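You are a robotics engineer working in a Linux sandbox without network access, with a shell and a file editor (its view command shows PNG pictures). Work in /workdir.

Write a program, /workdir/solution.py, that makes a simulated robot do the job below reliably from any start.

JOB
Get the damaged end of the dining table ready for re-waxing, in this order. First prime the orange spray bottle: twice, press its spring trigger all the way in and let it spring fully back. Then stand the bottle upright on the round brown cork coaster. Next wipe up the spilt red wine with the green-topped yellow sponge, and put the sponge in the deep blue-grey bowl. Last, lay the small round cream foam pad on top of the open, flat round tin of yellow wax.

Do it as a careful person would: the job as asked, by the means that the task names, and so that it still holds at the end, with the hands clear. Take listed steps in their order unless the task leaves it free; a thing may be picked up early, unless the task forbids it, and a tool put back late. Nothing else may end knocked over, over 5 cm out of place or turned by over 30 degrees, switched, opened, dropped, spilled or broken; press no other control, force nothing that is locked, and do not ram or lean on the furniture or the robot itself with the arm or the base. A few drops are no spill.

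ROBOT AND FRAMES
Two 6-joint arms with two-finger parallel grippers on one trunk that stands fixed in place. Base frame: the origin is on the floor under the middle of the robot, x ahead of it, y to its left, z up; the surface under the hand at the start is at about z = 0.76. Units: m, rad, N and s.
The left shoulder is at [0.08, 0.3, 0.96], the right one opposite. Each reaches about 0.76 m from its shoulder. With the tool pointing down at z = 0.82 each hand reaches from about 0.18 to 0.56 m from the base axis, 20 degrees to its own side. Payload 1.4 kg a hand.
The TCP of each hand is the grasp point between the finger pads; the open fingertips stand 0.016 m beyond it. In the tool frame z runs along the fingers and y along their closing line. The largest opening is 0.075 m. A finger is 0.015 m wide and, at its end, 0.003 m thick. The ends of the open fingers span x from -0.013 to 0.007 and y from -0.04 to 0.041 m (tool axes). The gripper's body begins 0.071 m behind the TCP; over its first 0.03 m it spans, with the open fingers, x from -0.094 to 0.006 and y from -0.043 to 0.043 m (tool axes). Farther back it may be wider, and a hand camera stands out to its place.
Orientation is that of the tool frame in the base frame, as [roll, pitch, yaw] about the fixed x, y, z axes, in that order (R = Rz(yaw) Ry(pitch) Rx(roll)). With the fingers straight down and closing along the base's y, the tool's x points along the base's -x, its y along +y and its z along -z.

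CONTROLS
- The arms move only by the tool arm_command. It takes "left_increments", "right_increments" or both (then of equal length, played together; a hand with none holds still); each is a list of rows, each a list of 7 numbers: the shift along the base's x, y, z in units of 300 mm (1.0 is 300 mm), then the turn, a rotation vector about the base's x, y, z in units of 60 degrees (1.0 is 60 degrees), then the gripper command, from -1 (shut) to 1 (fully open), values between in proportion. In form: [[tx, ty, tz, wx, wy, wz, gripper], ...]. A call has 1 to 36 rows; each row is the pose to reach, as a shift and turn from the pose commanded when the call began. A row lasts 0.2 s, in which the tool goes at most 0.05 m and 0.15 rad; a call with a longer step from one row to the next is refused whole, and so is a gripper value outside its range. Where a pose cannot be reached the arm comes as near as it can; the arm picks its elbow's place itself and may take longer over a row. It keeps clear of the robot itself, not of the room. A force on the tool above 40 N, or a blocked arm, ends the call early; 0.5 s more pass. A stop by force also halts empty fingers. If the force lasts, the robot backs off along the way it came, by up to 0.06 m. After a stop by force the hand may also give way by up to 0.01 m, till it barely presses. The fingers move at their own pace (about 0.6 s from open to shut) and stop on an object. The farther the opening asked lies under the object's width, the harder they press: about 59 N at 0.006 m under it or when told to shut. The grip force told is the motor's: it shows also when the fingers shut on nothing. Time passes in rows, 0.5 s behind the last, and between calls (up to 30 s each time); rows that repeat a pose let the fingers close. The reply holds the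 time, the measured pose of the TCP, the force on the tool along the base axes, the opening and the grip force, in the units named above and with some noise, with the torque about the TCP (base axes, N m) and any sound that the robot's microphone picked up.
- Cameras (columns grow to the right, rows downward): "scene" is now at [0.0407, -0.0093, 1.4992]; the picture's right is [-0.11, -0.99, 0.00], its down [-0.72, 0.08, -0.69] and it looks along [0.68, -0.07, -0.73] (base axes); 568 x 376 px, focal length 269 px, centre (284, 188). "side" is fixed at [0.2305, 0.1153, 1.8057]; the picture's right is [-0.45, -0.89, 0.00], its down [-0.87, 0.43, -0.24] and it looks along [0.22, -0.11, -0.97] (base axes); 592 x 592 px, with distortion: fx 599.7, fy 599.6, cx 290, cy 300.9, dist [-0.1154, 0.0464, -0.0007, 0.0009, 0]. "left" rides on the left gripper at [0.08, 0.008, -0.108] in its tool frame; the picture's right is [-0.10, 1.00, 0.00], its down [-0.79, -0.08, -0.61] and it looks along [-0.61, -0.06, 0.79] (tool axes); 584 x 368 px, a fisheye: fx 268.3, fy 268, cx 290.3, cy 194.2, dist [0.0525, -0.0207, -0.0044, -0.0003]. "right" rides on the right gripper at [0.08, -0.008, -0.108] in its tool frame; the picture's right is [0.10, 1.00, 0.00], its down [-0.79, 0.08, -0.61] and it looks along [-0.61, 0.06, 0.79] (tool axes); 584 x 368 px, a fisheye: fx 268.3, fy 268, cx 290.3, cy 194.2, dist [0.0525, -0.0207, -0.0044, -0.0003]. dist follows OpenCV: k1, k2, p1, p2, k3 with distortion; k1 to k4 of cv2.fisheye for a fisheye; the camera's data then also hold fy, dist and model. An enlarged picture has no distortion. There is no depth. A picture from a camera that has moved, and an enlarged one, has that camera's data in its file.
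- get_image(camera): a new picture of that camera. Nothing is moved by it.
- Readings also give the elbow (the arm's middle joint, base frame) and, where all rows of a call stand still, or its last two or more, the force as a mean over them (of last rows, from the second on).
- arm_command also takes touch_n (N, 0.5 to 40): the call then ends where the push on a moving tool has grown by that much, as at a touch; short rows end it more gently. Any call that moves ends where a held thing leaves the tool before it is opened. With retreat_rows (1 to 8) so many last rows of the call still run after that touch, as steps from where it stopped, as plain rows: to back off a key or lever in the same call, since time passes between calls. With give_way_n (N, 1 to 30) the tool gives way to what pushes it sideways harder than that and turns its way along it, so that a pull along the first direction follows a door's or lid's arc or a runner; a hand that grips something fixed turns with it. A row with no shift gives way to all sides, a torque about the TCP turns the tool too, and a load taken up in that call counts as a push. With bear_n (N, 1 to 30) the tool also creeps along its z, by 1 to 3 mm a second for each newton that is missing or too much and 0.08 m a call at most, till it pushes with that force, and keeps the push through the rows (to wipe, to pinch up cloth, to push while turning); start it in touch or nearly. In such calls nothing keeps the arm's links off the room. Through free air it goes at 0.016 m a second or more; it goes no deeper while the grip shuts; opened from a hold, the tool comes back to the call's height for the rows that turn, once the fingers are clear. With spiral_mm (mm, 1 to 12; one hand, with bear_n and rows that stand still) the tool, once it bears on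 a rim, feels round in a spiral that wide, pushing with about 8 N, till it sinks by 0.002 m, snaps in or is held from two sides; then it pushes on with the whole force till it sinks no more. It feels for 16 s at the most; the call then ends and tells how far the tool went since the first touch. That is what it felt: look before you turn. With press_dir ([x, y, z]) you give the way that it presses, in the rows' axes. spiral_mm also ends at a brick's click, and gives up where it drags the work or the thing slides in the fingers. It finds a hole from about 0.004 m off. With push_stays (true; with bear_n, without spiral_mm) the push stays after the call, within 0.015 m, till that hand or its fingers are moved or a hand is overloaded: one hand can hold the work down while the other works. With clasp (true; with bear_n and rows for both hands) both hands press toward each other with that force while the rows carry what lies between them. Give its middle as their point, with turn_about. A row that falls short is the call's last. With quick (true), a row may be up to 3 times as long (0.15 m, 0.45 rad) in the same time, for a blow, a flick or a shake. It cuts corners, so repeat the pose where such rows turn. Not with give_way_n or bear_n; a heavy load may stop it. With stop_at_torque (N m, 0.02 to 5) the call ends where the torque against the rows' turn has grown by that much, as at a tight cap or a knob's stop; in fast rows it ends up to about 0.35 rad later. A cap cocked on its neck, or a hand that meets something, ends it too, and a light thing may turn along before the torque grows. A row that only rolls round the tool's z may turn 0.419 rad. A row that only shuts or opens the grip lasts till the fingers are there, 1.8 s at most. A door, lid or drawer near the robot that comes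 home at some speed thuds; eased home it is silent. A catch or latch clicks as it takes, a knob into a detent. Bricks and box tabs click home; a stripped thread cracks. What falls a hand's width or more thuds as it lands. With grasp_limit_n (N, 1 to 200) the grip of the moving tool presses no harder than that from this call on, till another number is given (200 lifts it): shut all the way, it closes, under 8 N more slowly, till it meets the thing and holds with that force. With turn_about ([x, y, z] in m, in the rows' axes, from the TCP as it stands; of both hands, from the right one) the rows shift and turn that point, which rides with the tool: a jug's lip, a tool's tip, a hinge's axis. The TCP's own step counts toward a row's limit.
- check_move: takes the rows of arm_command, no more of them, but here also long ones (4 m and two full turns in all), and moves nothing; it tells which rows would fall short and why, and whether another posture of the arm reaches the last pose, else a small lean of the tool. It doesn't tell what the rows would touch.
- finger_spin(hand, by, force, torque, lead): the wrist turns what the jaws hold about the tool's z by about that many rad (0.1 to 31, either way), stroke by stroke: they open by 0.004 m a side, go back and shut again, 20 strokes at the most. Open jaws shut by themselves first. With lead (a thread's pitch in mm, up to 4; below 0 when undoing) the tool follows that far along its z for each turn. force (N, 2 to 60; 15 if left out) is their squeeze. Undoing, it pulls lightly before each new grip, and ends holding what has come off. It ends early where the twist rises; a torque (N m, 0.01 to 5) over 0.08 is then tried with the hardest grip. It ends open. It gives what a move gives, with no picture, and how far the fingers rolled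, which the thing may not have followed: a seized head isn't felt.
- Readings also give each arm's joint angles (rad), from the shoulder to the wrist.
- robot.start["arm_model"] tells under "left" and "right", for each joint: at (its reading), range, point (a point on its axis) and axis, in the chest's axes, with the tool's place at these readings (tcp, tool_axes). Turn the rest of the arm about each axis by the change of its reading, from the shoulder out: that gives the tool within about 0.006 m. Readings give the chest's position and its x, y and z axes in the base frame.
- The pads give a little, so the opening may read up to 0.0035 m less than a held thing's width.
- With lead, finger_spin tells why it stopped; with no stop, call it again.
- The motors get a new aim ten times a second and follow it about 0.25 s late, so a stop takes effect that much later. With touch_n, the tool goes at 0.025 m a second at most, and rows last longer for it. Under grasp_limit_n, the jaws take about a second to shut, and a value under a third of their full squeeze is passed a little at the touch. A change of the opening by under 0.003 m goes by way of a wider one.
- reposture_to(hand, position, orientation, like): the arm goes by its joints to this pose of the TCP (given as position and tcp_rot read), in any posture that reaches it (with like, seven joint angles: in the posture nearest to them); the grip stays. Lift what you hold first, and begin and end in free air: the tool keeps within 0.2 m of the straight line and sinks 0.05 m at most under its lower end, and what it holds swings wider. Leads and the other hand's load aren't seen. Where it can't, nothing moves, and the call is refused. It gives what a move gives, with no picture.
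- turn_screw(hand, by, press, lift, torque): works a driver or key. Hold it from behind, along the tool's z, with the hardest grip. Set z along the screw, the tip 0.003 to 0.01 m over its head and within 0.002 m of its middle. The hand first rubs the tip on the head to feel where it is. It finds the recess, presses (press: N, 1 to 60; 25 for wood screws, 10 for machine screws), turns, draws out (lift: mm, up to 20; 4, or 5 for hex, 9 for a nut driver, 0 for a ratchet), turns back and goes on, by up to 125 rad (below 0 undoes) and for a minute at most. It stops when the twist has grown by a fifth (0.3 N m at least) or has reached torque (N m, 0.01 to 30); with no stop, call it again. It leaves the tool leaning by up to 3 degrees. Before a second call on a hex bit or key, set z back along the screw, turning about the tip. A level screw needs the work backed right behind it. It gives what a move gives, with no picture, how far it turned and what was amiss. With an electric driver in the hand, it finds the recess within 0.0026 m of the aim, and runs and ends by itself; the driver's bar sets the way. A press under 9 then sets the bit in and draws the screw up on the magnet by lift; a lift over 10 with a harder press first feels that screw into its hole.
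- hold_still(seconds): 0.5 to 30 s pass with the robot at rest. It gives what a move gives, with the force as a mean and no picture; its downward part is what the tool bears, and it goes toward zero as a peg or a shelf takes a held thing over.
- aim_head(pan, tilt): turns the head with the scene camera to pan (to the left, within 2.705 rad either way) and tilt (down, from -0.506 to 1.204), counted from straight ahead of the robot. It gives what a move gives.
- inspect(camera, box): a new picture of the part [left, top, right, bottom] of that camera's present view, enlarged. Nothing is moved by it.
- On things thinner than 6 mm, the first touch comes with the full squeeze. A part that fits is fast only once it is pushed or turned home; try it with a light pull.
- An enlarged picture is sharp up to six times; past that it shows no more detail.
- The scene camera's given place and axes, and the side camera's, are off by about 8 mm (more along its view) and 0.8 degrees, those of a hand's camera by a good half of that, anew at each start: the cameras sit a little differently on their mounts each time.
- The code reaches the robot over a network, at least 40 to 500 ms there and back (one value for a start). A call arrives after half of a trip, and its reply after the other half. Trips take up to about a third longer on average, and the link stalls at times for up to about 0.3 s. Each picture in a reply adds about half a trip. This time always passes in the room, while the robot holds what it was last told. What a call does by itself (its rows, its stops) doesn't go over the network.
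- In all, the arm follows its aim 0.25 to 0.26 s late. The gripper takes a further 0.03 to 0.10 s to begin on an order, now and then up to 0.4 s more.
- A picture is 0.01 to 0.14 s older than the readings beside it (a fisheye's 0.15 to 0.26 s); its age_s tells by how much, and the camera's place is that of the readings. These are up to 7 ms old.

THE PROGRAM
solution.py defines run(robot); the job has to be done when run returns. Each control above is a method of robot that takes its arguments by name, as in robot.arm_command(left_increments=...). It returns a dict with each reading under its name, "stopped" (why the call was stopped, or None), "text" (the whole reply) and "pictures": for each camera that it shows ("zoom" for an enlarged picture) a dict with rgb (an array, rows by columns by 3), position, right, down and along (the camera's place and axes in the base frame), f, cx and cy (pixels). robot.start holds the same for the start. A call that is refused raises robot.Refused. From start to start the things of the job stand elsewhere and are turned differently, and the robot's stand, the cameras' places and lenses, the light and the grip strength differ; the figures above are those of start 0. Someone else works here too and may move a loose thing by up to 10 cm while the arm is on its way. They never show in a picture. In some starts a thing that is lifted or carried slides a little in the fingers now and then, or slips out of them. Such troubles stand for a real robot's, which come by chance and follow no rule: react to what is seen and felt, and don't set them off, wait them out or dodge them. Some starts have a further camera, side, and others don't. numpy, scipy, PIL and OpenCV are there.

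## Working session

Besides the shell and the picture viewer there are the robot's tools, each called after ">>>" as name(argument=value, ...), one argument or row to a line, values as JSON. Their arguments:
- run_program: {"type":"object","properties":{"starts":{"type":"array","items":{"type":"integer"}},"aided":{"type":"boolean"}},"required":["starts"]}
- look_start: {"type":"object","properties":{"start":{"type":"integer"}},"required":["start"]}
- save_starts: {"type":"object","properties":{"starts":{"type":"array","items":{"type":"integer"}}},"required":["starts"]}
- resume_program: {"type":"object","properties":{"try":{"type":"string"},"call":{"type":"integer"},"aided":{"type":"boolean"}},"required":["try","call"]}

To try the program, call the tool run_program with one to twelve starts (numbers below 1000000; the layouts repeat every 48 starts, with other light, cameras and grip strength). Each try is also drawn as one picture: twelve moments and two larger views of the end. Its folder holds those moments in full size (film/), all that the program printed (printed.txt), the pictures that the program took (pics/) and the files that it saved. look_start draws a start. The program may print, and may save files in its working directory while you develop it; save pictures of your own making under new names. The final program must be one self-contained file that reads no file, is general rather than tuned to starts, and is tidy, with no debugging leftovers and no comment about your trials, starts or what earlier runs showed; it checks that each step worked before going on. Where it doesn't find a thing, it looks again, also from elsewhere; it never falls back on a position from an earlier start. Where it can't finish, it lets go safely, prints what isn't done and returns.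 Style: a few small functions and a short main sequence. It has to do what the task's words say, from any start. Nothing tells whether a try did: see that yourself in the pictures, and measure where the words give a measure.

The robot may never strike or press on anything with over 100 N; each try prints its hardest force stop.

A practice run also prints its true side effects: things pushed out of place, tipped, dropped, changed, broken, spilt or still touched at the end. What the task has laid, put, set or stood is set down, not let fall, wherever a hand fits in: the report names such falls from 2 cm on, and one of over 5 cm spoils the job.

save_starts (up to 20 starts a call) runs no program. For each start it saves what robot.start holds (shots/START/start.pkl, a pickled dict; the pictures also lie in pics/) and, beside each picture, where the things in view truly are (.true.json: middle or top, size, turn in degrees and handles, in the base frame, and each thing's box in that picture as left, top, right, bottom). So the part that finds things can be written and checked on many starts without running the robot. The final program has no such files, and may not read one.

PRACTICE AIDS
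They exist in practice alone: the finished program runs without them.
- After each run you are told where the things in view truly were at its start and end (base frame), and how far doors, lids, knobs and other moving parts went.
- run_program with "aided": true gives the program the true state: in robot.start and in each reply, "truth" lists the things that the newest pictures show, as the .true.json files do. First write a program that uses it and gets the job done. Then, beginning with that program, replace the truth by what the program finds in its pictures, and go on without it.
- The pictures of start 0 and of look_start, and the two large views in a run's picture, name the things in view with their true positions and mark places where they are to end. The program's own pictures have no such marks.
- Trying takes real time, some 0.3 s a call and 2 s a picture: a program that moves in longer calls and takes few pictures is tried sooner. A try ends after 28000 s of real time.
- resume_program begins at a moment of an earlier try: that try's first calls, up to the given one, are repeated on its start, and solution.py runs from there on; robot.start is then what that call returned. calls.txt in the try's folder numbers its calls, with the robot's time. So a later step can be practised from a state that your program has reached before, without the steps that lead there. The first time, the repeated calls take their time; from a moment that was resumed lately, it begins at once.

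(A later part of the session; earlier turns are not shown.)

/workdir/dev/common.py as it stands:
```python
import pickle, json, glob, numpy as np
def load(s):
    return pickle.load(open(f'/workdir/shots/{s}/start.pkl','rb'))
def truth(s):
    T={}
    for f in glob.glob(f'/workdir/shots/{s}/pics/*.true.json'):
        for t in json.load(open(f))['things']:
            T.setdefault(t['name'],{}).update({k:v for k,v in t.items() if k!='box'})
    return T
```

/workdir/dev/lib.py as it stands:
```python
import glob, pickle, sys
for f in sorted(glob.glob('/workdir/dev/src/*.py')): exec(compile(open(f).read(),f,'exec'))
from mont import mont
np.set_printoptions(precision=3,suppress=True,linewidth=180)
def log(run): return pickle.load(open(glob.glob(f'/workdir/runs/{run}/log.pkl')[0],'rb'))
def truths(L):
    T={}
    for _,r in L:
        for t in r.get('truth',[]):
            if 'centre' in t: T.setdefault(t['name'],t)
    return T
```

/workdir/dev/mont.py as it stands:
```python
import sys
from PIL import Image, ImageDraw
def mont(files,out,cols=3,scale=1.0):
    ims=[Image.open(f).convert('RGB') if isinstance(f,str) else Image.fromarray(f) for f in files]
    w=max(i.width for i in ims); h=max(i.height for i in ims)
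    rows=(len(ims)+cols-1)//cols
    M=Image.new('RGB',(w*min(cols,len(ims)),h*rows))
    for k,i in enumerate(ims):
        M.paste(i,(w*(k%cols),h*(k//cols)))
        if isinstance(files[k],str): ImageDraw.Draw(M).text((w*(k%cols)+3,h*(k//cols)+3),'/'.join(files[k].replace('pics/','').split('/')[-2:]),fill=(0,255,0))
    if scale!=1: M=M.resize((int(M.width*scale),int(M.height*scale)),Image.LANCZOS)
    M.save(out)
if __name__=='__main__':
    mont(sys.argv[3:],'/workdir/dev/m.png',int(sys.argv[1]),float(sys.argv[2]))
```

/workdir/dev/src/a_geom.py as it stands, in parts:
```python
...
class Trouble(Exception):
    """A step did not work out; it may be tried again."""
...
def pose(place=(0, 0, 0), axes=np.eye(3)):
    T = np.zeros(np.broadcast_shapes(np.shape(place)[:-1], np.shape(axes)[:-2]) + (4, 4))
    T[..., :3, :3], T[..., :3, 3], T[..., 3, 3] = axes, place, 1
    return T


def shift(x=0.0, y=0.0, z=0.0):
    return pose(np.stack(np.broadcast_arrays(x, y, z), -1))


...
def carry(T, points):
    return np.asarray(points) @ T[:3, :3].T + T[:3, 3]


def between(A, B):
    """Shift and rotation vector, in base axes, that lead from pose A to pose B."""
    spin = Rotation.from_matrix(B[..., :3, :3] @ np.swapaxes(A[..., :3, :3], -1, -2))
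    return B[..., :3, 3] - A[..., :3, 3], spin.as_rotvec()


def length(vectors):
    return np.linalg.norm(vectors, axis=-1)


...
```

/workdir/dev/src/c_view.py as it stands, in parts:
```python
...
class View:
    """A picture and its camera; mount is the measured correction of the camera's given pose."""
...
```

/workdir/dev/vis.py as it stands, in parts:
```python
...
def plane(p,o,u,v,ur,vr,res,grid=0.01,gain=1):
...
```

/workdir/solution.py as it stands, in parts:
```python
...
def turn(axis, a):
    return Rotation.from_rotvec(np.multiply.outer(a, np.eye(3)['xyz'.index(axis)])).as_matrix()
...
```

View /workdir/dev/m.png

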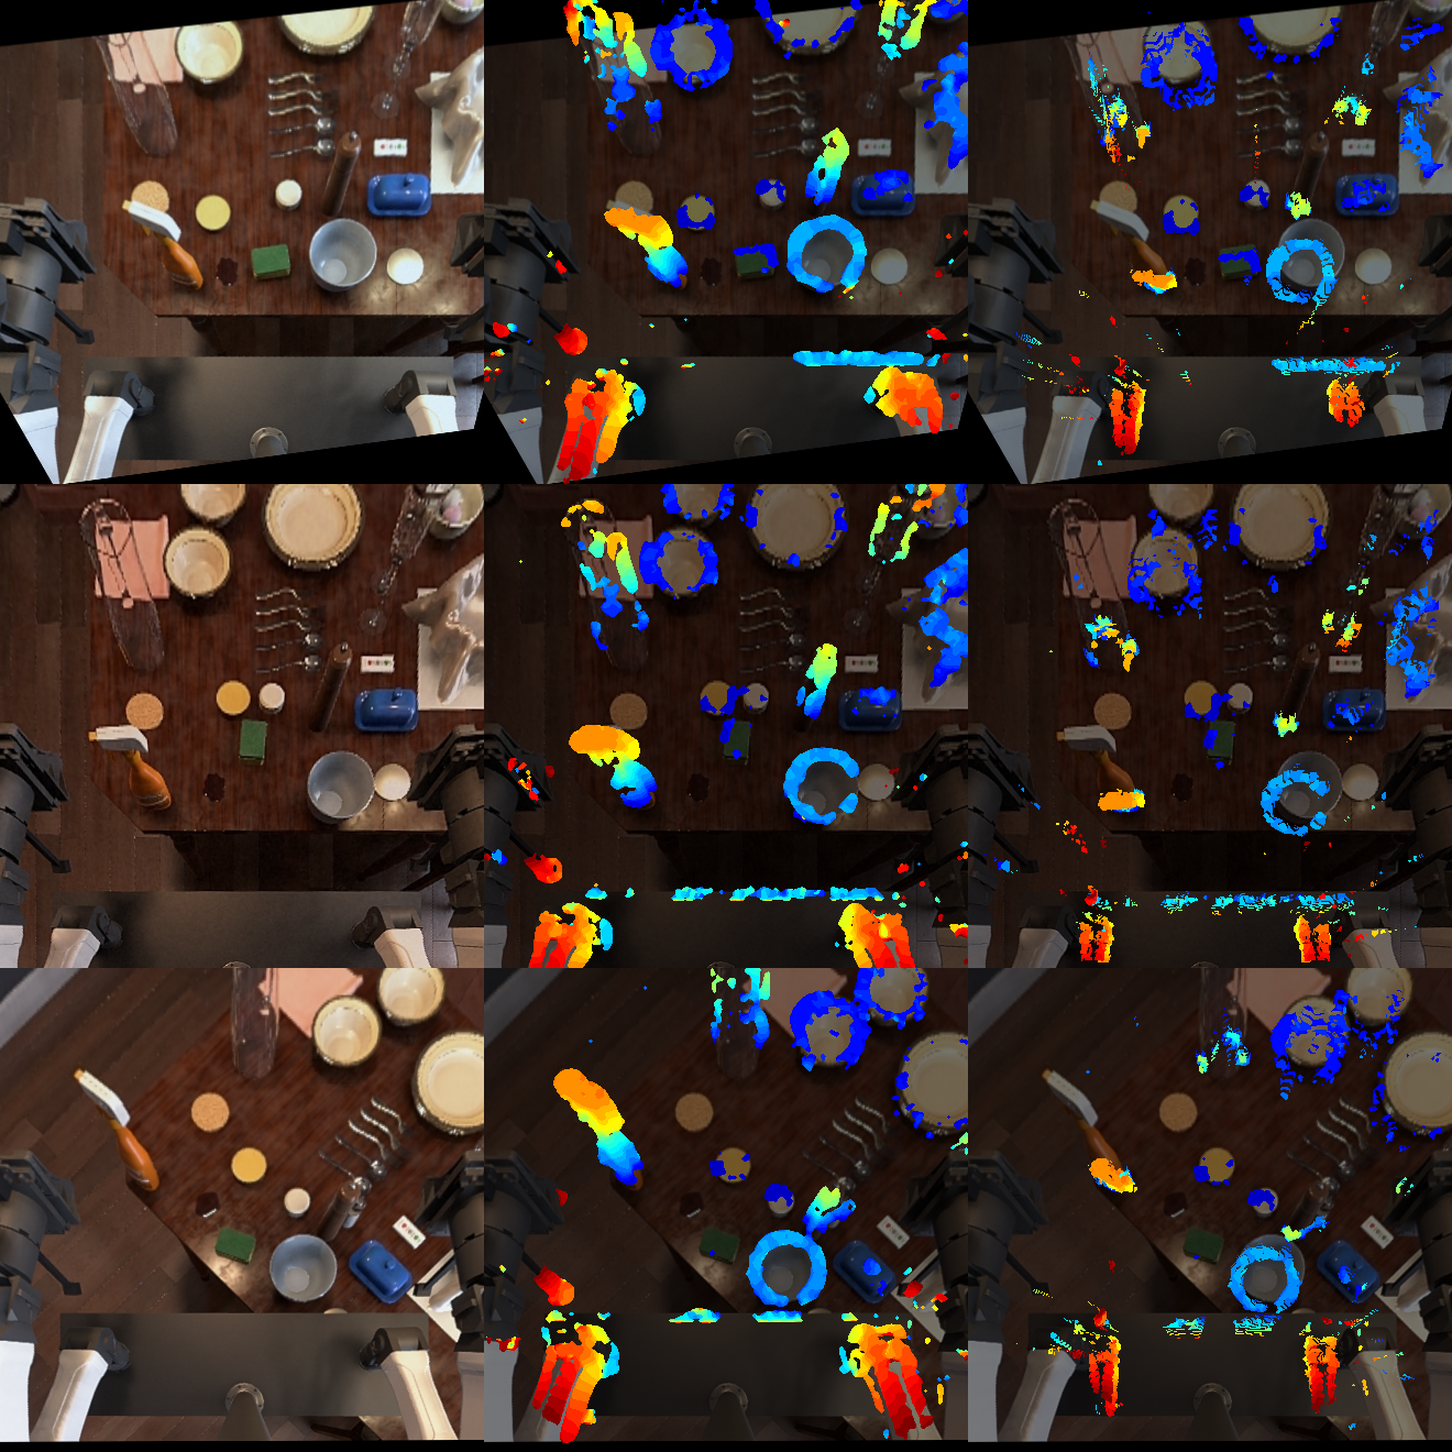

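```bash
cd /workdir/dev; cat > src/b_arm.py <<'E'
# ---------------------------------------------------------------- the arm

UPPER_ARM, FOREARM, WRIST, ELBOW_KINK = 0.264, 0.2523, 0.0739, 0.24
TOOL = np.array([0.044, 0, 0.1665])
JOINT_LOW = np.array([-2.3, -1.45, 0.40, -1.51, -1.42, -2.0])
JOINT_HIGH = np.array([2.3, 2.0, 2.9, 1.51, 1.42, 2.0])
FINGER_BALLS = np.array([[0, 0.003, 0.009, 0.007], [-0.007, 0.005, -0.008, 0.013], [-0.012, 0.011, -0.033, 0.019],
                         [-0.012, 0.018, -0.062, 0.021], [-0.045, 0.015, -0.060, 0.022], [-0.078, 0.014, -0.070, 0.019]])
HAND_BALLS = np.array([[-0.044, 0, -0.100, 0.052], [-0.044, 0, -0.160, 0.040], [0.015, 0, -0.124, 0.016],
                       [0.050, 0, -0.124, 0.016]])
JOINT_BALLS = [np.array([[0, 0, z, r] for z, r in link]) for link in (
    [(0.07, 0.04), (0.135, 0.04), (0.2, 0.04), (0.264, 0.05)],
    [(0.06, 0.055), (0.11, 0.045), (0.16, 0.04), (0.21, 0.04), (0.252, 0.042)])]


def frames(base, q):
    """Frames of upper arm, forearm, wrist and tool for rows of joint angles."""
    q = np.atleast_2d(q)
    upper = pose(base) @ turn("z", q[:, 0]) @ shift(x=0.02) @ turn("y", q[:, 1])
    fore = upper @ shift(z=UPPER_ARM) @ turn("y", q[:, 2] - ELBOW_KINK)
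    wrist = fore @ shift(z=FOREARM) @ turn("y", q[:, 3] + ELBOW_KINK) @ shift(z=WRIST)
    return upper, fore, wrist, wrist @ turn("x", q[:, 4]) @ turn("z", q[:, 5]) @ pose(TOOL)


def joints(base, tools):
    tools = np.reshape(tools, (-1, 4, 4))
    x, y, z = (tools[:, :3, 3] - tools[:, :3, :3] @ TOOL - base).T
    yaw = np.arctan2(y, x)
    R = turn("z", -yaw) @ tools
    pitch = np.arctan2(R[:, 0, 2], R[:, 2, 2]) % (2 * np.pi)
    out, up = np.hypot(x, y) - 0.02 - WRIST * np.sin(pitch), z - WRIST * np.cos(pitch)
    bend = np.arccos(np.clip((out ** 2 + up ** 2 - UPPER_ARM ** 2 - FOREARM ** 2) / (2 * UPPER_ARM * FOREARM), -1, 1))
    lean = np.arctan2(out, up) - np.arctan2(FOREARM * np.sin(bend), UPPER_ARM + FOREARM * np.cos(bend))
    return np.stack([yaw, lean, bend + ELBOW_KINK, pitch - lean - bend - ELBOW_KINK,
                     -np.arcsin(np.clip(R[:, 1, 2], -1, 1)), np.arctan2(R[:, 1, 0], R[:, 1, 1])], 1)


def joint_room(q):
    return np.minimum(q - JOINT_LOW, JOINT_HIGH - q).min(-1)


def place_balls(poses, balls):
    centres = np.einsum("nij,kj->nki", poses[:, :3, :3], balls[:, :3]) + poses[:, None, :3, 3]
    return np.concatenate([centres, np.broadcast_to(balls[:, 3:], centres.shape[:2] + (1,))], -1)


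def straight(start, goal, step):
    """Poses along a straight line, without the first."""
    move, spin = between(start, goal)
    count = int(max(length(move) / step, length(spin) / min(0.14, 6 * step))) + 1
    part = np.arange(1, count + 1)[:, None] / count
    return pose(start[:3, 3] + part * move, Rotation.from_rotvec(part * spin).as_matrix() @ start[:3, :3])


class Arm:
    def __init__(self, robot, side):
        self.robot, self.side = robot, side
        self.base = np.array([0.06, 0.3 if side == "left" else -0.3, 0.96])
        self.note(robot.start)
        self.aim, self.opening = self.tool, self.gap
        self.camera = inverse(self.tool) @ View(robot.start["pictures"][side]).pose
        self.mount = np.eye(4)
        self.load = None

    def note(self, reply):
        read = lambda key: reply[f"{self.side}_{key}"]
        self.tool = pose(read("position"), Rotation.from_euler("xyz", read("tcp_rot")).as_matrix())
        self.q = joints(self.base, self.tool)[0]
        self.gap, self.squeeze, self.force = read("finger_gap"), read("grasp_force"), np.array(read("contact_force"))

    def balls(self, q, opening=None):
        """Balls (x, y, z, radius) that cover the arm, for each row of joint angles."""
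        upper, fore, wrist, tool = frames(self.base, q)
        finger = FINGER_BALLS + [0, (opening or self.gap) / 2, 0, 0]
        camera = np.r_[carry(self.camera, [0, 0, -0.018]), 0.021]
        hand = np.vstack([finger, finger * [1, -1, 1, 1], HAND_BALLS, camera])
        parts = zip((tool, wrist, upper, fore), (hand, np.array([[-0.035, 0, 0, 0.04]]), *JOINT_BALLS))
        return np.concatenate([place_balls(*part) for part in parts], 1)

    def play(self, poses, **options):
        """Go through the poses; returns why the arm stopped early, or None."""
        for first in range(0, len(poses), 36):
            part = np.array(poses[first:first + 36])
            move, spin = between(self.aim, part)
            grip = np.full((len(part), 1), np.clip(2 * self.opening / OPEN - 1, -1, 1))
            rows = np.hstack([move / 0.3, spin / (np.pi / 3), grip]).tolist()
            reply = self.robot.arm_command(**{f"{self.side}_increments": rows}, **options)
            self.note(reply)
            self.aim = self.tool if reply["stopped"] else part[-1]
            if reply["stopped"]:
                return reply["stopped"]
        return None

    def line(self, goal, step=0.02, **options):
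        return self.play(straight(self.aim, goal, step), **options)

    def settle(self, goal, within=0.0015, step=0.015):
        """The soft joints stop short, so the aim is corrected until the readings meet the goal."""
        for gain in (1, 0.8, 0.8, 0.7, 0.6, 0.6):
            move, spin = between(self.tool, goal)
            if length(move) < within and length(spin) < 0.03:
                break
            spin = spin if gain == 1 else spin * (length(spin) > 0.03)
            aim = pose(self.aim[:3, 3] + gain * move, Rotation.from_rotvec(spin).as_matrix() @ self.aim[:3, :3])
            if self.line(aim, step):
                raise Trouble(f"the {self.side} arm was stopped")

    def jaws(self, opening, **options):
        self.opening = opening
        self.play([self.aim] * 2, **options)


E
cat > spy.py <<'E'

import pickle as _pickle, sys as _sys, traceback as _tb, time as _time
_LOG=[]; _F=open('trace.txt','w')
np.set_printoptions(precision=4,suppress=True,linewidth=200)
def dbg(*a):
    print('   #',*a,file=_F,flush=True)
def keep(tag,x):
    _LOG.append((tag,x))
class _Spy:
    def __init__(s,robot):
        s._r=robot; s.start=robot.start; s.Refused=robot.Refused; s.n=0; s.last=robot.start
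        _LOG.append(('start',robot.start))
    def __getattr__(s,name):
        f=getattr(s._r,name)
        def g(**kw):
            st=[fr.name for fr in _tb.extract_stack()[:-1] if 'solution' in fr.filename and fr.name not in('run','_run','<module>','<lambda>','<listcomp>','play')]
            r=f(**kw); s.n+=1
            if 'time_s' in r: s.last=r
            r2=dict(r); r2['n']=s.n; r2['stack']=st; r2['kw']=kw; r2['state']={k:v for k,v in s.last.items() if k.startswith(('left_','right_'))}
            _LOG.append((name,r2))
            line='%d %s %s'%(s.n,r.get('time_s',''),'>'.join(st[-4:]))
            if name=='arm_command':
                for side in ('left','right'):
                    if side+'_increments' in kw:
                        rows=kw[side+'_increments']
                        line+=' %s n%d d%s p%s F%s gap %.4f/%.0f'%(side[0].upper(),len(rows),np.round(np.array(rows[-1][:3])*300,1),np.array(r[side+'_position']),np.array(r[side+'_contact_force']),r[side+'_finger_gap'],r[side+'_grasp_force'])
                line+=' '+' '.join('%s=%s'%x for x in kw.items() if 'increments' not in x[0])
            else: line+=' %s %s'%(name,' '.join('%s=%s'%(k,np.round(v,2) if not isinstance(v,str) else v) for k,v in kw.items()))
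            if name not in('inspect','get_image'):
                extra=[l for l in r['text'].split('\n') if not l.startswith(('time_s','left_','right_','chest','head pan','left joints','right joints'))]
                if extra or r['stopped']: line+=' !! %s %s'%(r['stopped'] or '',extra or '')
            print(line,file=_F,flush=True)
            return r
        return g
_run=run
def run(robot):
    try: _run(_Spy(robot))
    finally:
        dbg('cpu',_time.process_time())
        _pickle.dump(_LOG,open('log.pkl','wb'))
E
cat > exp.py <<'E'
def tr(r,name):
    return [t for t in r['truth'] if t['name']==name and 'centre' in t][0]
def joint(a,q):
    T=frames(a.base,np.linspace(joints(a.base,a.aim)[0],q,50))[3]
    m,s=between(T[:-1],T[1:]); n=int(49*max(length(m).max()/0.045,length(s).max()/0.14))+1
    a.play(frames(a.base,np.linspace(joints(a.base,a.aim)[0],q,n+1)[1:])[3])
def snap(robot,a,tag):
    r=robot.get_image(camera=a.side); out=[]
    for t in r['truth']:
        if t['name']=='small spray bottle': out+=[t['centre'],t['yaw'],t['tilt'],t.get('foot_top_z')]
        if t['name']=='small spray bottle trigger': out+=['trig',t['now']]
    dbg(tag,*out,np.round(np.degrees(between(a.aim,a.tool)[1]),1))
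    return r
def bottle(r):
    b=tr(r,'small spray bottle')
    return shift(*b['centre'][:2],TABLE)@turn('z',np.radians(b['yaw']+180))@shift(x=-0.0085)
REST=np.array([0,-0.8,1.95,0.5,0,0])
def run(robot):
    a=Arm(robot,'left')
    joint(a,a.q+[0,-0.55,-0.15,0,0,0]); joint(a,REST)
    B=bottle(robot.get_image(camera='scene'))
    C=[B@shift(0.015,0,z)@turn('z',sg*np.pi/2)@turn('y',np.pi-np.radians(t))@turn('z',np.pi*fl)@shift(z=-0.005) for z,t,fl in ((0.153,90,0),(0.15,80,0),(0.165,70,1),(0.165,60,1)) for sg in (1,-1)]
    G=[g for g in C if joint_room(joints(a.base,[g,g@shift(z=-0.045)])).min()>0][0]
    q=joints(a.base,G@shift(z=-0.05))[0]
    joint(a,q+[0,-0.5,0,0,0,0]); joint(a,q)
    a.settle(G@shift(z=-0.05)); snap(robot,a,'pre')
    a.settle(G@shift(z=-0.025)); snap(robot,a,'near')
    a.settle(G); snap(robot,a,'in')
    for f in (10,20,35,200):
        a.jaws(0,grasp_limit_n=f); snap(robot,a,f'shut {f}')
    a.jaws(OPEN); snap(robot,a,'open')
    a.jaws(0); snap(robot,a,'shut')
    a.jaws(OPEN); B=bottle(snap(robot,a,'open'))
    a.line(a.aim@shift(z=-0.05))
    joint(a,a.q+[0,-0.5,0,0,0,0])
    co=[t for t in robot.start['truth'] if t['name']=='coaster' and 'top' in t][0]['top']
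    C=[shift(0,0,0.209)@turn('z',h)@turn('y',np.pi-np.radians(50)) for h in (0,np.pi)]
    g=max(C,key=lambda g:joint_room(joints(a.base,B@g))[0]); G=B@g
    q=joints(a.base,G@shift(z=-0.07))[0]; dbg(q,joint_room(q))
    joint(a,q+[0,-0.3,0,0,0,0]); joint(a,q)
    snap(robot,a,'pre')
    a.settle(G); snap(robot,a,'in')
    a.jaws(0); snap(robot,a,'held')
    a.settle(shift(z=0.03)@G); snap(robot,a,'lifted')
    P=shift(*co)@turn('z',np.arctan2(co[1]-0.3,co[0]-0.06)+(np.pi if g is C[1] else 0))@g
    a.settle(shift(z=0.02)@P); snap(robot,a,'over')
    for k in range(4):
        a.line(shift(z=-0.008)@a.aim); snap(robot,a,'down')
    a.jaws(OPEN); snap(robot,a,'released')
    a.line(a.aim@shift(z=-0.07)); snap(robot,a,'away')
E
cat > build.sh <<'E'
#!/bin/bash
# build.sh [extra file]: development build with the call trace
cd /workdir/dev; cat src/*.py $1 spy.py > ../solution.py; python3 -m py_compile ../solution.py
E
chmod +x build.sh; ./build.sh exp.py
```

```text
(no output)
```

>>> run_program(
  starts=[0,6],
  aided=true,
)

```text
start 0: the program ran to its end; ended at 60 s after 63 calls; force stops 0; side effects: sponge was laid on the spill, not wiped over it; picture: runs/007_start0/film.png
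truly, at the start (base frame, m): small spray bottle trigger middle [0.501, 0.241, 0.94], turned to -0.0 degrees (shut 0.0, open 20.0); small spray bottle middle [0.49, 0.212, 0.872], turned -111.0 degrees; coaster top [0.619, 0.26, 0.766], turned -125.0 degrees; sponge middle [0.458, -0.098, 0.776]; slop bowl middle [0.447, -0.268, 0.803], turned -91.0 degrees; round foam wax pad middle [0.706, -0.13, 0.772]; furniture wax tin middle [0.695, 0.097, 0.771], turned -106.0 degrees; wax tin lid middle [0.48, -0.42, 0.764], turned 180.0 degrees; pepper mill middle [0.645, -0.22, 0.85], turned -180.0 degrees; butter dish lid middle [0.665, -0.4, 0.796], turned -90.0 degrees; butter dish middle [0.665, -0.4, 0.768], turned -90.0 degrees; salt shaker middle [0.705, -0.24, 0.804], turned -180.0 degrees; coaster middle [0.619, 0.26, 0.763], turned -125.0 degrees; remote off button middle [0.8, -0.358, 0.77], slid to -0.0 (shut 0.0, open 0.002); remote dim button middle [0.8, -0.381, 0.77], slid to -0.0 (shut 0.0, open 0.002); candle remote middle [0.8, -0.38, 0.764], turned -180.0 degrees
truly, at the end (base frame, m): small spray bottle trigger middle [0.679, 0.253, 0.946], turned to -0.0 degrees (shut 0.0, open 20.0); small spray bottle middle [0.648, 0.256, 0.878], turned 174.0 degrees; coaster top [0.619, 0.26, 0.766], turned -125.0 degrees; sponge middle [0.458, -0.098, 0.776]; slop bowl middle [0.447, -0.268, 0.803], turned -91.0 degrees; round foam wax pad middle [0.706, -0.13, 0.772]; furniture wax tin middle [0.695, 0.097, 0.771], turned -106.0 degrees; wax tin lid middle [0.48, -0.42, 0.764], turned 180.0 degrees; pepper mill middle [0.645, -0.22, 0.85], turned -180.0 degrees; coaster middle [0.619, 0.26, 0.763], turned -125.0 degrees; butter dish lid middle [0.665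, -0.4, 0.796], turned -90.0 degrees; butter dish middle [0.665, -0.4, 0.768], turned -90.0 degrees; salt shaker middle [0.705, -0.24, 0.804], turned -180.0 degrees; water jug middle [0.86, 0.26, 0.865], turned 20.0 degrees; remote off button middle [0.8, -0.358, 0.77], slid to -0.0 (shut 0.0, open 0.002); remote dim button middle [0.8, -0.381, 0.77], slid to -0.0 (shut 0.0, open 0.002)
truly, parts that move: small spray bottle trigger turns from 0 (shut) to 20 (open) degrees: -0 at the start, -0 to 20 on the way, -0 at the end; remote off button slides from 0 (shut) to 2 (open) mm: -0 at the start, -0 to -0 on the way, -0 at the end; remote dim button slides from 0 (shut) to 2 (open) mm: -0 at the start, -0 to -0 on the way, -0 at the end

start 6: the program ran to its end; ended at 67 s after 64 calls; force stops 0; side effects: spray trigger was pressed out of turn; sponge was laid on the spill, not wiped over it; picture: runs/007_start6/film.png
truly, at the start (base frame, m): small spray bottle trigger middle [0.395, 0.157, 0.94], turned to -0.0 degrees (shut 0.0, open 20.0); small spray bottle middle [0.426, 0.161, 0.872], turned 7.0 degrees; coaster top [0.581, 0.142, 0.766], turned 53.0 degrees; sponge middle [0.399, -0.066, 0.776]; slop bowl middle [0.412, -0.254, 0.803], turned 164.0 degrees; round foam wax pad middle [0.626, 0.011, 0.772]; furniture wax tin middle [0.748, 0.102, 0.771], turned -23.0 degrees; wax tin lid middle [0.43, -0.42, 0.764], turned 180.0 degrees; pepper mill middle [0.595, -0.22, 0.85], turned -180.0 degrees; butter dish lid middle [0.615, -0.4, 0.796], turned -90.0 degrees; butter dish middle [0.615, -0.4, 0.768], turned -90.0 degrees; coaster middle [0.581, 0.142, 0.763], turned 53.0 degrees; salt shaker middle [0.655, -0.24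, 0.804], turned -180.0 degrees; remote off button middle [0.75, -0.358, 0.77], slid to -0.0 (shut 0.0, open 0.002); remote dim button middle [0.75, -0.381, 0.77], slid to -0.0 (shut 0.0, open 0.002); candle remote middle [0.75, -0.38, 0.764], turned -180.0 degrees
truly, at the end (base frame, m): small spray bottle trigger middle [0.552, 0.148, 0.946], turned to -0.0 degrees (shut 0.0, open 20.0); small spray bottle middle [0.581, 0.139, 0.878], turned -17.0 degrees; coaster top [0.581, 0.142, 0.766], turned 53.0 degrees; sponge middle [0.399, -0.066, 0.776]; slop bowl middle [0.412, -0.254, 0.803], turned 164.0 degrees; round foam wax pad middle [0.626, 0.011, 0.772]; furniture wax tin middle [0.748, 0.102, 0.771], turned -23.0 degrees; wax tin lid middle [0.43, -0.42, 0.764], turned 180.0 degrees; pepper mill middle [0.595, -0.22, 0.85], turned -180.0 degrees; butter dish lid middle [0.615, -0.4, 0.796], turned -90.0 degrees; coaster middle [0.581, 0.142, 0.763], turned 53.0 degrees; butter dish middle [0.615, -0.4, 0.768], turned -90.0 degrees; salt shaker middle [0.655, -0.24, 0.804], turned -180.0 degrees; water jug middle [0.81, 0.26, 0.865], turned 20.0 degrees; remote off button middle [0.75, -0.358, 0.77], slid to -0.0 (shut 0.0, open 0.002); remote dim button middle [0.75, -0.381, 0.77], slid to -0.0 (shut 0.0, open 0.002)
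truly, parts that move: small spray bottle trigger turns from 0 (shut) to 20 (open) degrees: -0 at the start, -0 to 20 on the way, -0 at the end; remote off button slides from 0 (shut) to 2 (open) mm: -0 at the start, -0 to -0 on the way, -0 at the end; remote dim button slides from 0 (shut) to 2 (open) mm: -0 at the start, -0 to -0 on the way, -0 at the end; remote on button slides from 0 (shut) to 2 (open) mm: -0 at the start, -0 to -0 on the way, -0 at the end
```

```bash
cd /workdir; ls runs; cat runs/007_start0/trace.txt | grep -v get_image | cut -c1-170; grep -E '#|jaws|!!' runs/007_start6/trace.txt | cut -c1-200
```

```text
004_start0
005_start0
006_start2
006_start34
006_start40
006_start7
007_start0
007_start6
1 1.8 joint L n6 d[ 30.6   0.  181.8] p[0.3365 0.2996 1.0644] F[ 2.  -2.2  2.8] gap 0.0750/0 
2 3.7 joint L n6 d[-10.4   0.9 169.7] p[0.3262 0.3007 1.2346] F[-0.1 -0.4 -1.2] gap 0.0750/0 
4 6.0 joint L n7 d[  90.7  -61.8 -137.2] p[0.4179 0.2384 1.102 ] F[1.1 0.1 2.8] gap 0.0750/0 
5 7.8 joint L n5 d[  25.1   -0.7 -179.1] p[0.4418 0.2362 0.9235] F[ 2.2  1.3 -1.5] gap 0.0750/0 
6 8.7 settle>line L n1 d[-0.   1.3 -3.9] p[0.4419 0.2371 0.9187] F[-1.4  1.2  3.9] gap 0.0750/0 
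   # pre trig -0.0 [0.49, 0.212, 0.872] -111.0 0 [0.76, 0.985] [-0.2  0.1 -0.2]
8 9.9 settle>line L n2 d[22.8 -8.4 -3.5] p[0.4619 0.2315 0.9108] F[-4.4  0.8  3.2] gap 0.0750/0 
9 10.8 settle>line L n1 d[ 2.3 -2.3  3.5] p[0.4648 0.2288 0.9139] F[-1.4  1.3  1.5] gap 0.0750/0 
   # near trig -0.0 [0.49, 0.212, 0.872] -111.0 0 [0.76, 0.985] [ 0.1  0.5 -0.2]
11 12.1 settle>line L n2 d[22.9 -9.  -3. ] p[0.4886 0.2202 0.9133] F[-2.7 -0.1  3.4] gap 0.0750/0 
12 12.9 settle>line L n1 d[-0.7 -0.3 -1.9] p[0.4884 0.2194 0.9105] F[-1.1  1.3  2.2] gap 0.0750/0 
   # in trig -0.0 [0.49, 0.212, 0.872] -111.0 0 [0.76, 0.985] [ 0.2  0.3 -0.2]
14 15.1 jaws L n2 d[0. 0. 0.] p[0.4886 0.2184 0.9109] F[-0.9  0.   0.7] gap 0.0612/7 grasp_limit_n=10
   # shut 10 trig 2.0 [0.49, 0.212, 0.872] -111.0 0 [0.76, 0.985] [-0.3  0.2 -0.5]
16 16.4 jaws L n2 d[0. 0. 0.] p[0.4883 0.2173 0.9106] F[-1.3 -0.7  2. ] gap 0.0555/10 grasp_limit_n=20 !!  ['heard: click']
   # shut 20 trig 14.1 [0.491, 0.214, 0.873] -111.0 1 [0.76, 0.986] [-1.   0.5 -0.3]
18 17.8 jaws L n2 d[0. 0. 0.] p[0.4871 0.2132 0.9106] F[-0.5  0.5  0.8] gap 0.0465/22 grasp_limit_n=35
   # shut 35 trig 20.0 [0.495, 0.215, 0.875] -117.0 4 [0.759, 0.99] [-1.9  0.9 -0.8]
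20 19.0 jaws L n2 d[0. 0. 0.] p[0.4872 0.2137 0.9106] F[-1.1  0.2 -0.2] gap 0.0462/58 grasp_limit_n=200
   # shut 200 trig 20.0 [0.495, 0.215, 0.875] -117.0 4 [0.759, 0.99] [-1.8  0.8 -0.9]
22 20.5 jaws L n2 d[0. 0. 0.] p[0.4891 0.2186 0.9105] F[-0.9  1.1 -0.2] gap 0.0750/0 
   # open trig -0.0 [0.495, 0.219, 0.873] -114.0 1 [0.76, 0.987] [-0.4  0.3  0.4]
24 22.6 jaws L n2 d[0. 0. 0.] p[0.4887 0.2174 0.911 ] F[-0.6 -0.7 -0.6] gap 0.0460/58  !!  ['heard: click']
   # shut trig 20.0 [0.497, 0.22, 0.875] -117.0 4 [0.759, 0.991] [-0.8  0.2 -0.3]
26 24.0 jaws L n2 d[0. 0. 0.] p[0.4893 0.2192 0.9106] F[-1.3  0.7  0.2] gap 0.0750/0 
   # open trig -0.0 [0.494, 0.221, 0.874] -112.0 2 [0.759, 0.988] [-0.4  0.2  0.5]
28 25.5 line L n3 d[-46.1  17.5   8.3] p[0.4442 0.2364 0.9162] F[ 3.9 -0.8 -3. ] gap 0.0750/0 
29 27.2 joint L n5 d[-22.6   1.  178.2] p[0.4212 0.2363 1.0937] F[0.9 0.7 1.8] gap 0.0750/0 
   # [-0.5492  0.8429  0.5963  1.896  -0.8566 -1.8247] -0.38598651928828165
30 32.1 joint L n23 d[ 21.4 -56.2  33.1] p[0.4658 0.1715 1.1107] F[-0.3  2.5 -1.5] gap 0.0750/0  !!  ['left hand out of reach, approached as far as the arm can: row 21 (r
31 33.4 joint L n3 d[  28.9  -17.7 -116.3] p[0.4867 0.1594 1.0287] F[-3.5  2.9 -2.2] gap 0.0750/0  !!  ['left hand out of reach, approached as far as the arm can: row 3 (
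   # pre trig -0.0 [0.487, 0.232, 0.872] -94.0 0 [0.76, 0.985] [-11.   -3.9  -5.6]
33 35.4 settle>line L n6 d[  4.1  53.7 -59.7] p[0.49   0.21   0.9742] F[-5.8  3.3 -0.9] gap 0.0750/0 
34 36.3 settle>line L n1 d[ 0.7  2.5 -4.2] p[0.4915 0.2125 0.9689] F[ 3.6 -3.4  3. ] gap 0.0750/0 
   # in trig -0.0 [0.487, 0.232, 0.872] -94.0 0 [0.76, 0.985] [-11.3  -4.4  -5.8]
36 38.0 jaws L n2 d[0. 0. 0.] p[0.4912 0.2135 0.967 ] F[ 0.  -0.9  1. ] gap 0.0238/59 
   # held trig -0.0 [0.496, 0.232, 0.873] -112.0 1 [0.76, 0.986] [-11.   -4.2  -5.9]
38 39.5 settle>line L n3 d[-0.4 -0.4 32. ] p[0.4884 0.2106 0.9763] F[-0.8  0.4 -5.4] gap 0.0238/59  !!  ['left hand out of reach, approached as far as the arm can: row 3 
39 40.5 settle>line L n2 d[ 1.9  2.  18.2] p[0.4891 0.2109 0.9798] F[-2.7  0.2 -5.8] gap 0.0238/59  !!  ['left hand out of reach, approached as far as the arm can: row 2 
40 41.6 settle>line L n2 d[ 1.4  1.8 15.4] p[0.4891 0.2117 0.9833] F[-4.5  2.3 -9. ] gap 0.0238/59 
41 42.4 settle>line L n1 d[ 1.2  1.  11. ] p[0.4892 0.2116 0.9835] F[ 0.2 -0.2 -6.7] gap 0.0238/59  !!  ['left hand out of reach, approached as far as the arm can: row 1 
42 43.3 settle>line L n1 d[1.  0.9 9.3] p[0.4913 0.214  0.9918] F[ 2.3 -2.7 -6.3] gap 0.0238/59 
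43 44.1 settle>line L n1 d[-0.3 -0.5  4.3] p[0.4913 0.2141 0.9919] F[ 1.8 -1.4 -5.9] gap 0.0238/59  !!  ['left hand out of reach, approached as far as the arm can: row 1 
   # lifted trig -0.0 [0.495, 0.23, 0.896] -112.0 1 [0.783, 1.009] [-13.6  -0.2  -7.3]
45 47.8 settle>line L n14 d[127.7  45.9   3.1] p[0.6037 0.27   0.9892] F[-2.3 -1.5 -6.7] gap 0.0238/59 
46 49.0 settle>line L n2 d[12.2 -8.   4.6] p[0.6143 0.2633 0.9951] F[ 4.2 -0.4 -2. ] gap 0.0238/59 
47 49.9 settle>line L n1 d[ 3.8 -2.6 -0.1] p[0.6152 0.2613 0.9849] F[-8.5  1.6 -8.5] gap 0.0238/59 
48 50.7 settle>line L n1 d[ 2.7 -0.9  7.1] p[0.6179 0.2611 0.9878] F[-4.9  0.8 -7.2] gap 0.0238/59 
49 51.6 settle>line L n1 d[ 0.7 -0.7  4.3] p[0.6207 0.2604 0.995 ] F[-4.7  0.8 -7.9] gap 0.0238/58 
50 52.4 settle>line L n1 d[-1.  -0.2  0. ] p[0.6207 0.2603 0.9951] F[-1.6 -0.2 -5.9] gap 0.0238/59 
   # over trig -0.0 [0.639, 0.26, 0.903] 174.0 3 [0.788, 1.018] [-6.8 18.3 -7.6]
52 53.5 line L n1 d[ 0.  0. -8.] p[0.6213 0.2602 0.9906] F[ 3.7  0.5 -2.7] gap 0.0238/60 
   # down trig -0.0 [0.639, 0.26, 0.899] 174.0 3 [0.784, 1.014] [-6.8 18.2 -7.6]
54 54.6 line L n1 d[ 0.  0. -8.] p[0.6198 0.2609 0.9817] F[ 7.3 -0.6 -2. ] gap 0.0238/59 
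   # down trig -0.0 [0.637, 0.26, 0.89] 174.0 3 [0.775, 1.005] [-6.8 18.4 -7.6]
56 55.7 line L n1 d[ 0.  0. -8.] p[0.6193 0.2603 0.974 ] F[ 2.5 -0.7 -3.5] gap 0.0238/59 
   # down trig -0.0 [0.637, 0.26, 0.882] 174.0 3 [0.767, 0.997] [-6.8 18.4 -7.6]
58 56.8 line L n1 d[ 0.  0. -8.] p[0.6221 0.2597 0.9719] F[ 4.6  0.7 -1.2] gap 0.0238/59 
   # down trig -0.0 [0.642, 0.26, 0.881] 174.0 4 [0.765, 0.996] [-6.8 17.3 -7.7]
60 58.5 jaws L n2 d[0. 0. 0.] p[0.6369 0.2585 0.9968] F[ 0.1 -0.3 -1.9] gap 0.0747/0 
   # released trig -0.0 [0.648, 0.256, 0.878] 174.0 0 [0.766, 0.991] [-6.8 11.3 -8. ]
62 60.1 line L n4 d[-64.6  -8.3  25.6] p[0.5756 0.249  1.0307] F[5.3 0.1 0. ] gap 0.0747/0 
   # away trig -0.0 [0.648, 0.256, 0.878] 174.0 0 [0.766, 0.991] [-7.  10.  -8.4]
   # cpu 0.908418079
   # pre trig -0.0 [0.426, 0.161, 0.872] 7.0 0 [0.76, 0.985] [ 0.5 -0.1 -0.1]
   # near trig -0.0 [0.426, 0.161, 0.872] 7.0 0 [0.76, 0.985] [0.6 0.4 0. ]
   # in trig -0.0 [0.426, 0.161, 0.872] 7.0 0 [0.76, 0.985] [ 0.2 -0.1  0.2]
16 20.4 jaws L n2 d[0. 0. 0.] p[0.4181 0.165  0.9098] F[-2.9  0.1  0.6] gap 0.0595/7 grasp_limit_n=10
   # shut 10 trig 5.6 [0.426, 0.161, 0.873] 7.0 1 [0.76, 0.986] [ 0.   0.1 -0.1]
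18 21.9 jaws L n2 d[0. 0. 0.] p[0.4196 0.1655 0.909 ] F[-1.7 -1.3 -0.2] gap 0.0530/11 grasp_limit_n=20 !!  ['heard: click']
   # shut 20 trig 18.9 [0.425, 0.161, 0.873] 7.0 1 [0.76, 0.986] [ 0.6 -1.  -0.3]
20 23.2 jaws L n2 d[0. 0. 0.] p[0.4234 0.1663 0.9085] F[2.4 0.9 0.5] gap 0.0432/34 grasp_limit_n=35
   # shut 35 trig 20.0 [0.424, 0.156, 0.874] 18.0 2 [0.759, 0.988] [ 1.  -1.9  0.1]
22 24.8 jaws L n2 d[0. 0. 0.] p[0.4235 0.1665 0.9085] F[ 0.  -0.6  0.2] gap 0.0430/57 grasp_limit_n=200
   # shut 200 trig 20.0 [0.424, 0.156, 0.874] 18.0 2 [0.759, 0.988] [ 1.  -1.9  0.2]
24 26.5 jaws L n2 d[0. 0. 0.] p[0.4221 0.1663 0.9081] F[-0.3 -0.1 -0.9] gap 0.0750/0 
   # open trig -0.0 [0.415, 0.158, 0.873] 18.0 3 [0.758, 0.988] [ 1.  -1.1  0.2]
26 28.3 jaws L n2 d[0. 0. 0.] p[0.4233 0.1659 0.909 ] F[2.  1.9 0.6] gap 0.0307/59 
   # shut trig -0.0 [0.419, 0.157, 0.873] 19.0 1 [0.76, 0.986] [ 0.7 -1.2  0.1]
28 30.0 jaws L n2 d[0. 0. 0.] p[0.4231 0.1661 0.9085] F[1.2 1.7 0.9] gap 0.0750/0 
   # open trig -0.0 [0.415, 0.158, 0.873] 15.0 2 [0.759, 0.987] [ 0.4 -1.   0.2]
   # [-0.6941 -0.1279  1.9634  0.7038 -0.6761 -0.7384] 0.7439446724469928
   # pre trig -0.0 [0.418, 0.158, 0.872] 14.0 0 [0.76, 0.985] [-0.3  0.1 -0. ]
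   # in trig -0.0 [0.418, 0.158, 0.872] 14.0 0 [0.76, 0.985] [-0.2 -0.4  0.3]
38 44.9 jaws L n2 d[0. 0. 0.] p[0.424  0.1572 0.9696] F[0. 0. 3.] gap 0.0240/59 
   # held trig -0.0 [0.418, 0.159, 0.872] 15.0 0 [0.76, 0.985] [-0.6 -0.6 -0.1]
   # lifted trig -0.0 [0.415, 0.161, 0.902] 15.0 1 [0.789, 1.016] [ 1.7  6.5 -1.2]
   # over trig -0.0 [0.57, 0.146, 0.893] -17.0 3 [0.777, 1.008] [1.9 6.7 0.1]
   # down trig -0.0 [0.569, 0.146, 0.889] -17.0 3 [0.774, 1.005] [1.9 6.7 0.1]
   # down trig -0.0 [0.569, 0.146, 0.881] -17.0 3 [0.765, 0.996] [2.  6.7 0.1]
   # down trig -0.0 [0.576, 0.144, 0.879] -17.0 2 [0.765, 0.994] [1.6 5.4 0.1]
   # down trig -0.0 [0.582, 0.142, 0.879] -17.0 2 [0.766, 0.992] [1.1 4.  0.1]
61 65.1 jaws L n2 d[0. 0. 0.] p[0.5947 0.1369 0.9875] F[ 2.9 -1.1 -0.3] gap 0.0750/0 
   # released trig -0.0 [0.581, 0.139, 0.878] -17.0 0 [0.766, 0.991] [0.6 2.  0.1]
   # away trig -0.0 [0.581, 0.139, 0.878] -17.0 0 [0.766, 0.991] [-0.   0.   0.1]
   # cpu 0.796353675
```

```bash
cd /workdir/dev; cat > t.py <<'E'
from lib import *
ims=[]
for run,idx in (('007_start0',[1,3,5,7,8]),('007_start6',[1,3,7,9,11,12,15])):
    P=[r for t,r in log(run) if t=='get_image']
    ims+=[P[i]['pictures']['left']['rgb'][::-1,::-1][:,110:480].copy() for i in idx]
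mont(ims,'m.png',4,1)
E
python3 t.py
```

```text
(no output)
```

View /workdir/dev/m.png

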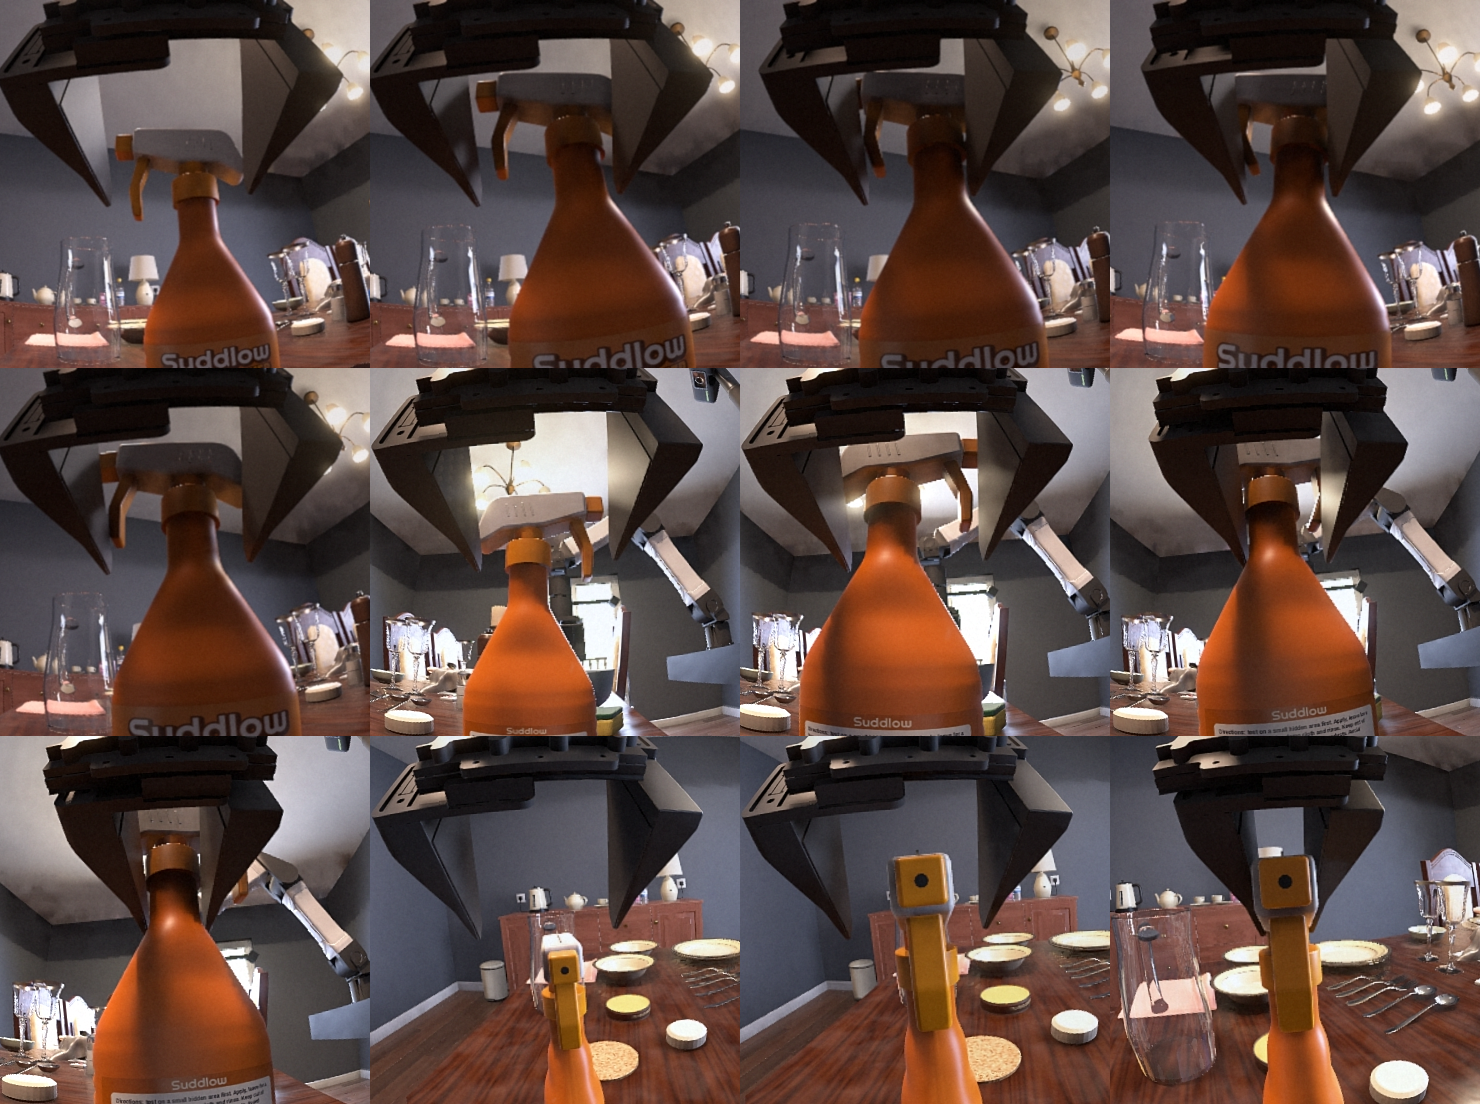

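```bash
cd /workdir/dev; cat > t.py <<'E'
from lib import *
from vis import plane
ims=[]
for s in (2,7,34,40):
    L=log(f'006_start{s}')
    for i,(t,r) in enumerate(L):
        if t.startswith('shut'):
            side=t[4:]; st=L[i-1][1]; R=Rotation.from_euler('xyz',st[side+'_tcp_rot']).as_matrix(); o=np.array(st[side+'_position'])
            v=View(r['pictures'][side]); T=pose(o,R)
            print(s,side,(inverse(T)@v.pose)[:3,3],(inverse(T)@v.pose)[:3,2],v.focal)
            ims.append(plane(r['pictures'][side],o+0.0065*R[:,0],R[:,1],R[:,2],(-0.04,0.04),(-0.07,0.03),0.00025,gain=2.2))
mont(ims,'m.png',4,1)
from common import load
A=[]
for s in range(48):
    d=load(s)
    for side in ('left','right'):
        T=pose(d[side+'_position'],Rotation.from_euler('xyz',d[side+'_tcp_rot']).as_matrix()); v=View(d['pictures'][side]); C=inverse(T)@v.pose
        A.append([*C[:3,3],*C[:3,2],v.focal[0],*v.rgb.shape[:2],*d['pictures']['scene']['rgb'].shape[:2],d['pictures']['scene']['f'],d['pictures'][side].get('model')=='fisheye','model' in d['pictures']['scene']])
A=np.array(A,float); print(A.min(0),A.max(0),A.mean(0),sep='\n')
E
python3 t.py
```

```text
2 left [ 0.081  0.008 -0.107] [-0.61 -0.06  0.79] [268.3 268. ]
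2 right [ 0.079 -0.008 -0.108] [-0.61  0.06  0.79] [268.3 268. ]
7 left [ 0.081  0.008 -0.107] [-0.611 -0.059  0.79 ] [268.3 268. ]
7 right [ 0.08  -0.008 -0.108] [-0.61  0.06  0.79] [268.3 268. ]
34 left [ 0.081  0.008 -0.108] [-0.61 -0.06  0.79] [268.3 268. ]
34 right [ 0.079 -0.008 -0.108] [-0.61   0.059  0.79 ] [268.3 268. ]
40 left [ 0.081  0.008 -0.108] [-0.608 -0.06   0.792] [268.3 268. ]
40 right [ 0.079 -0.007 -0.108] [-0.608  0.061  0.792] [268.3 268. ]
[  0.075  -0.008  -0.108  -0.611  -0.062   0.789 268.3   368.    584.    376.    568.    212.      1.      0.   ]
[  0.081   0.009  -0.102  -0.607   0.062   0.792 268.3   368.    584.    376.    568.    291.7     1.      0.   ]
[  0.08   -0.     -0.107  -0.609   0.      0.791 268.3   368.    584.    376.    568.    252.931   1.      0.   ]
```

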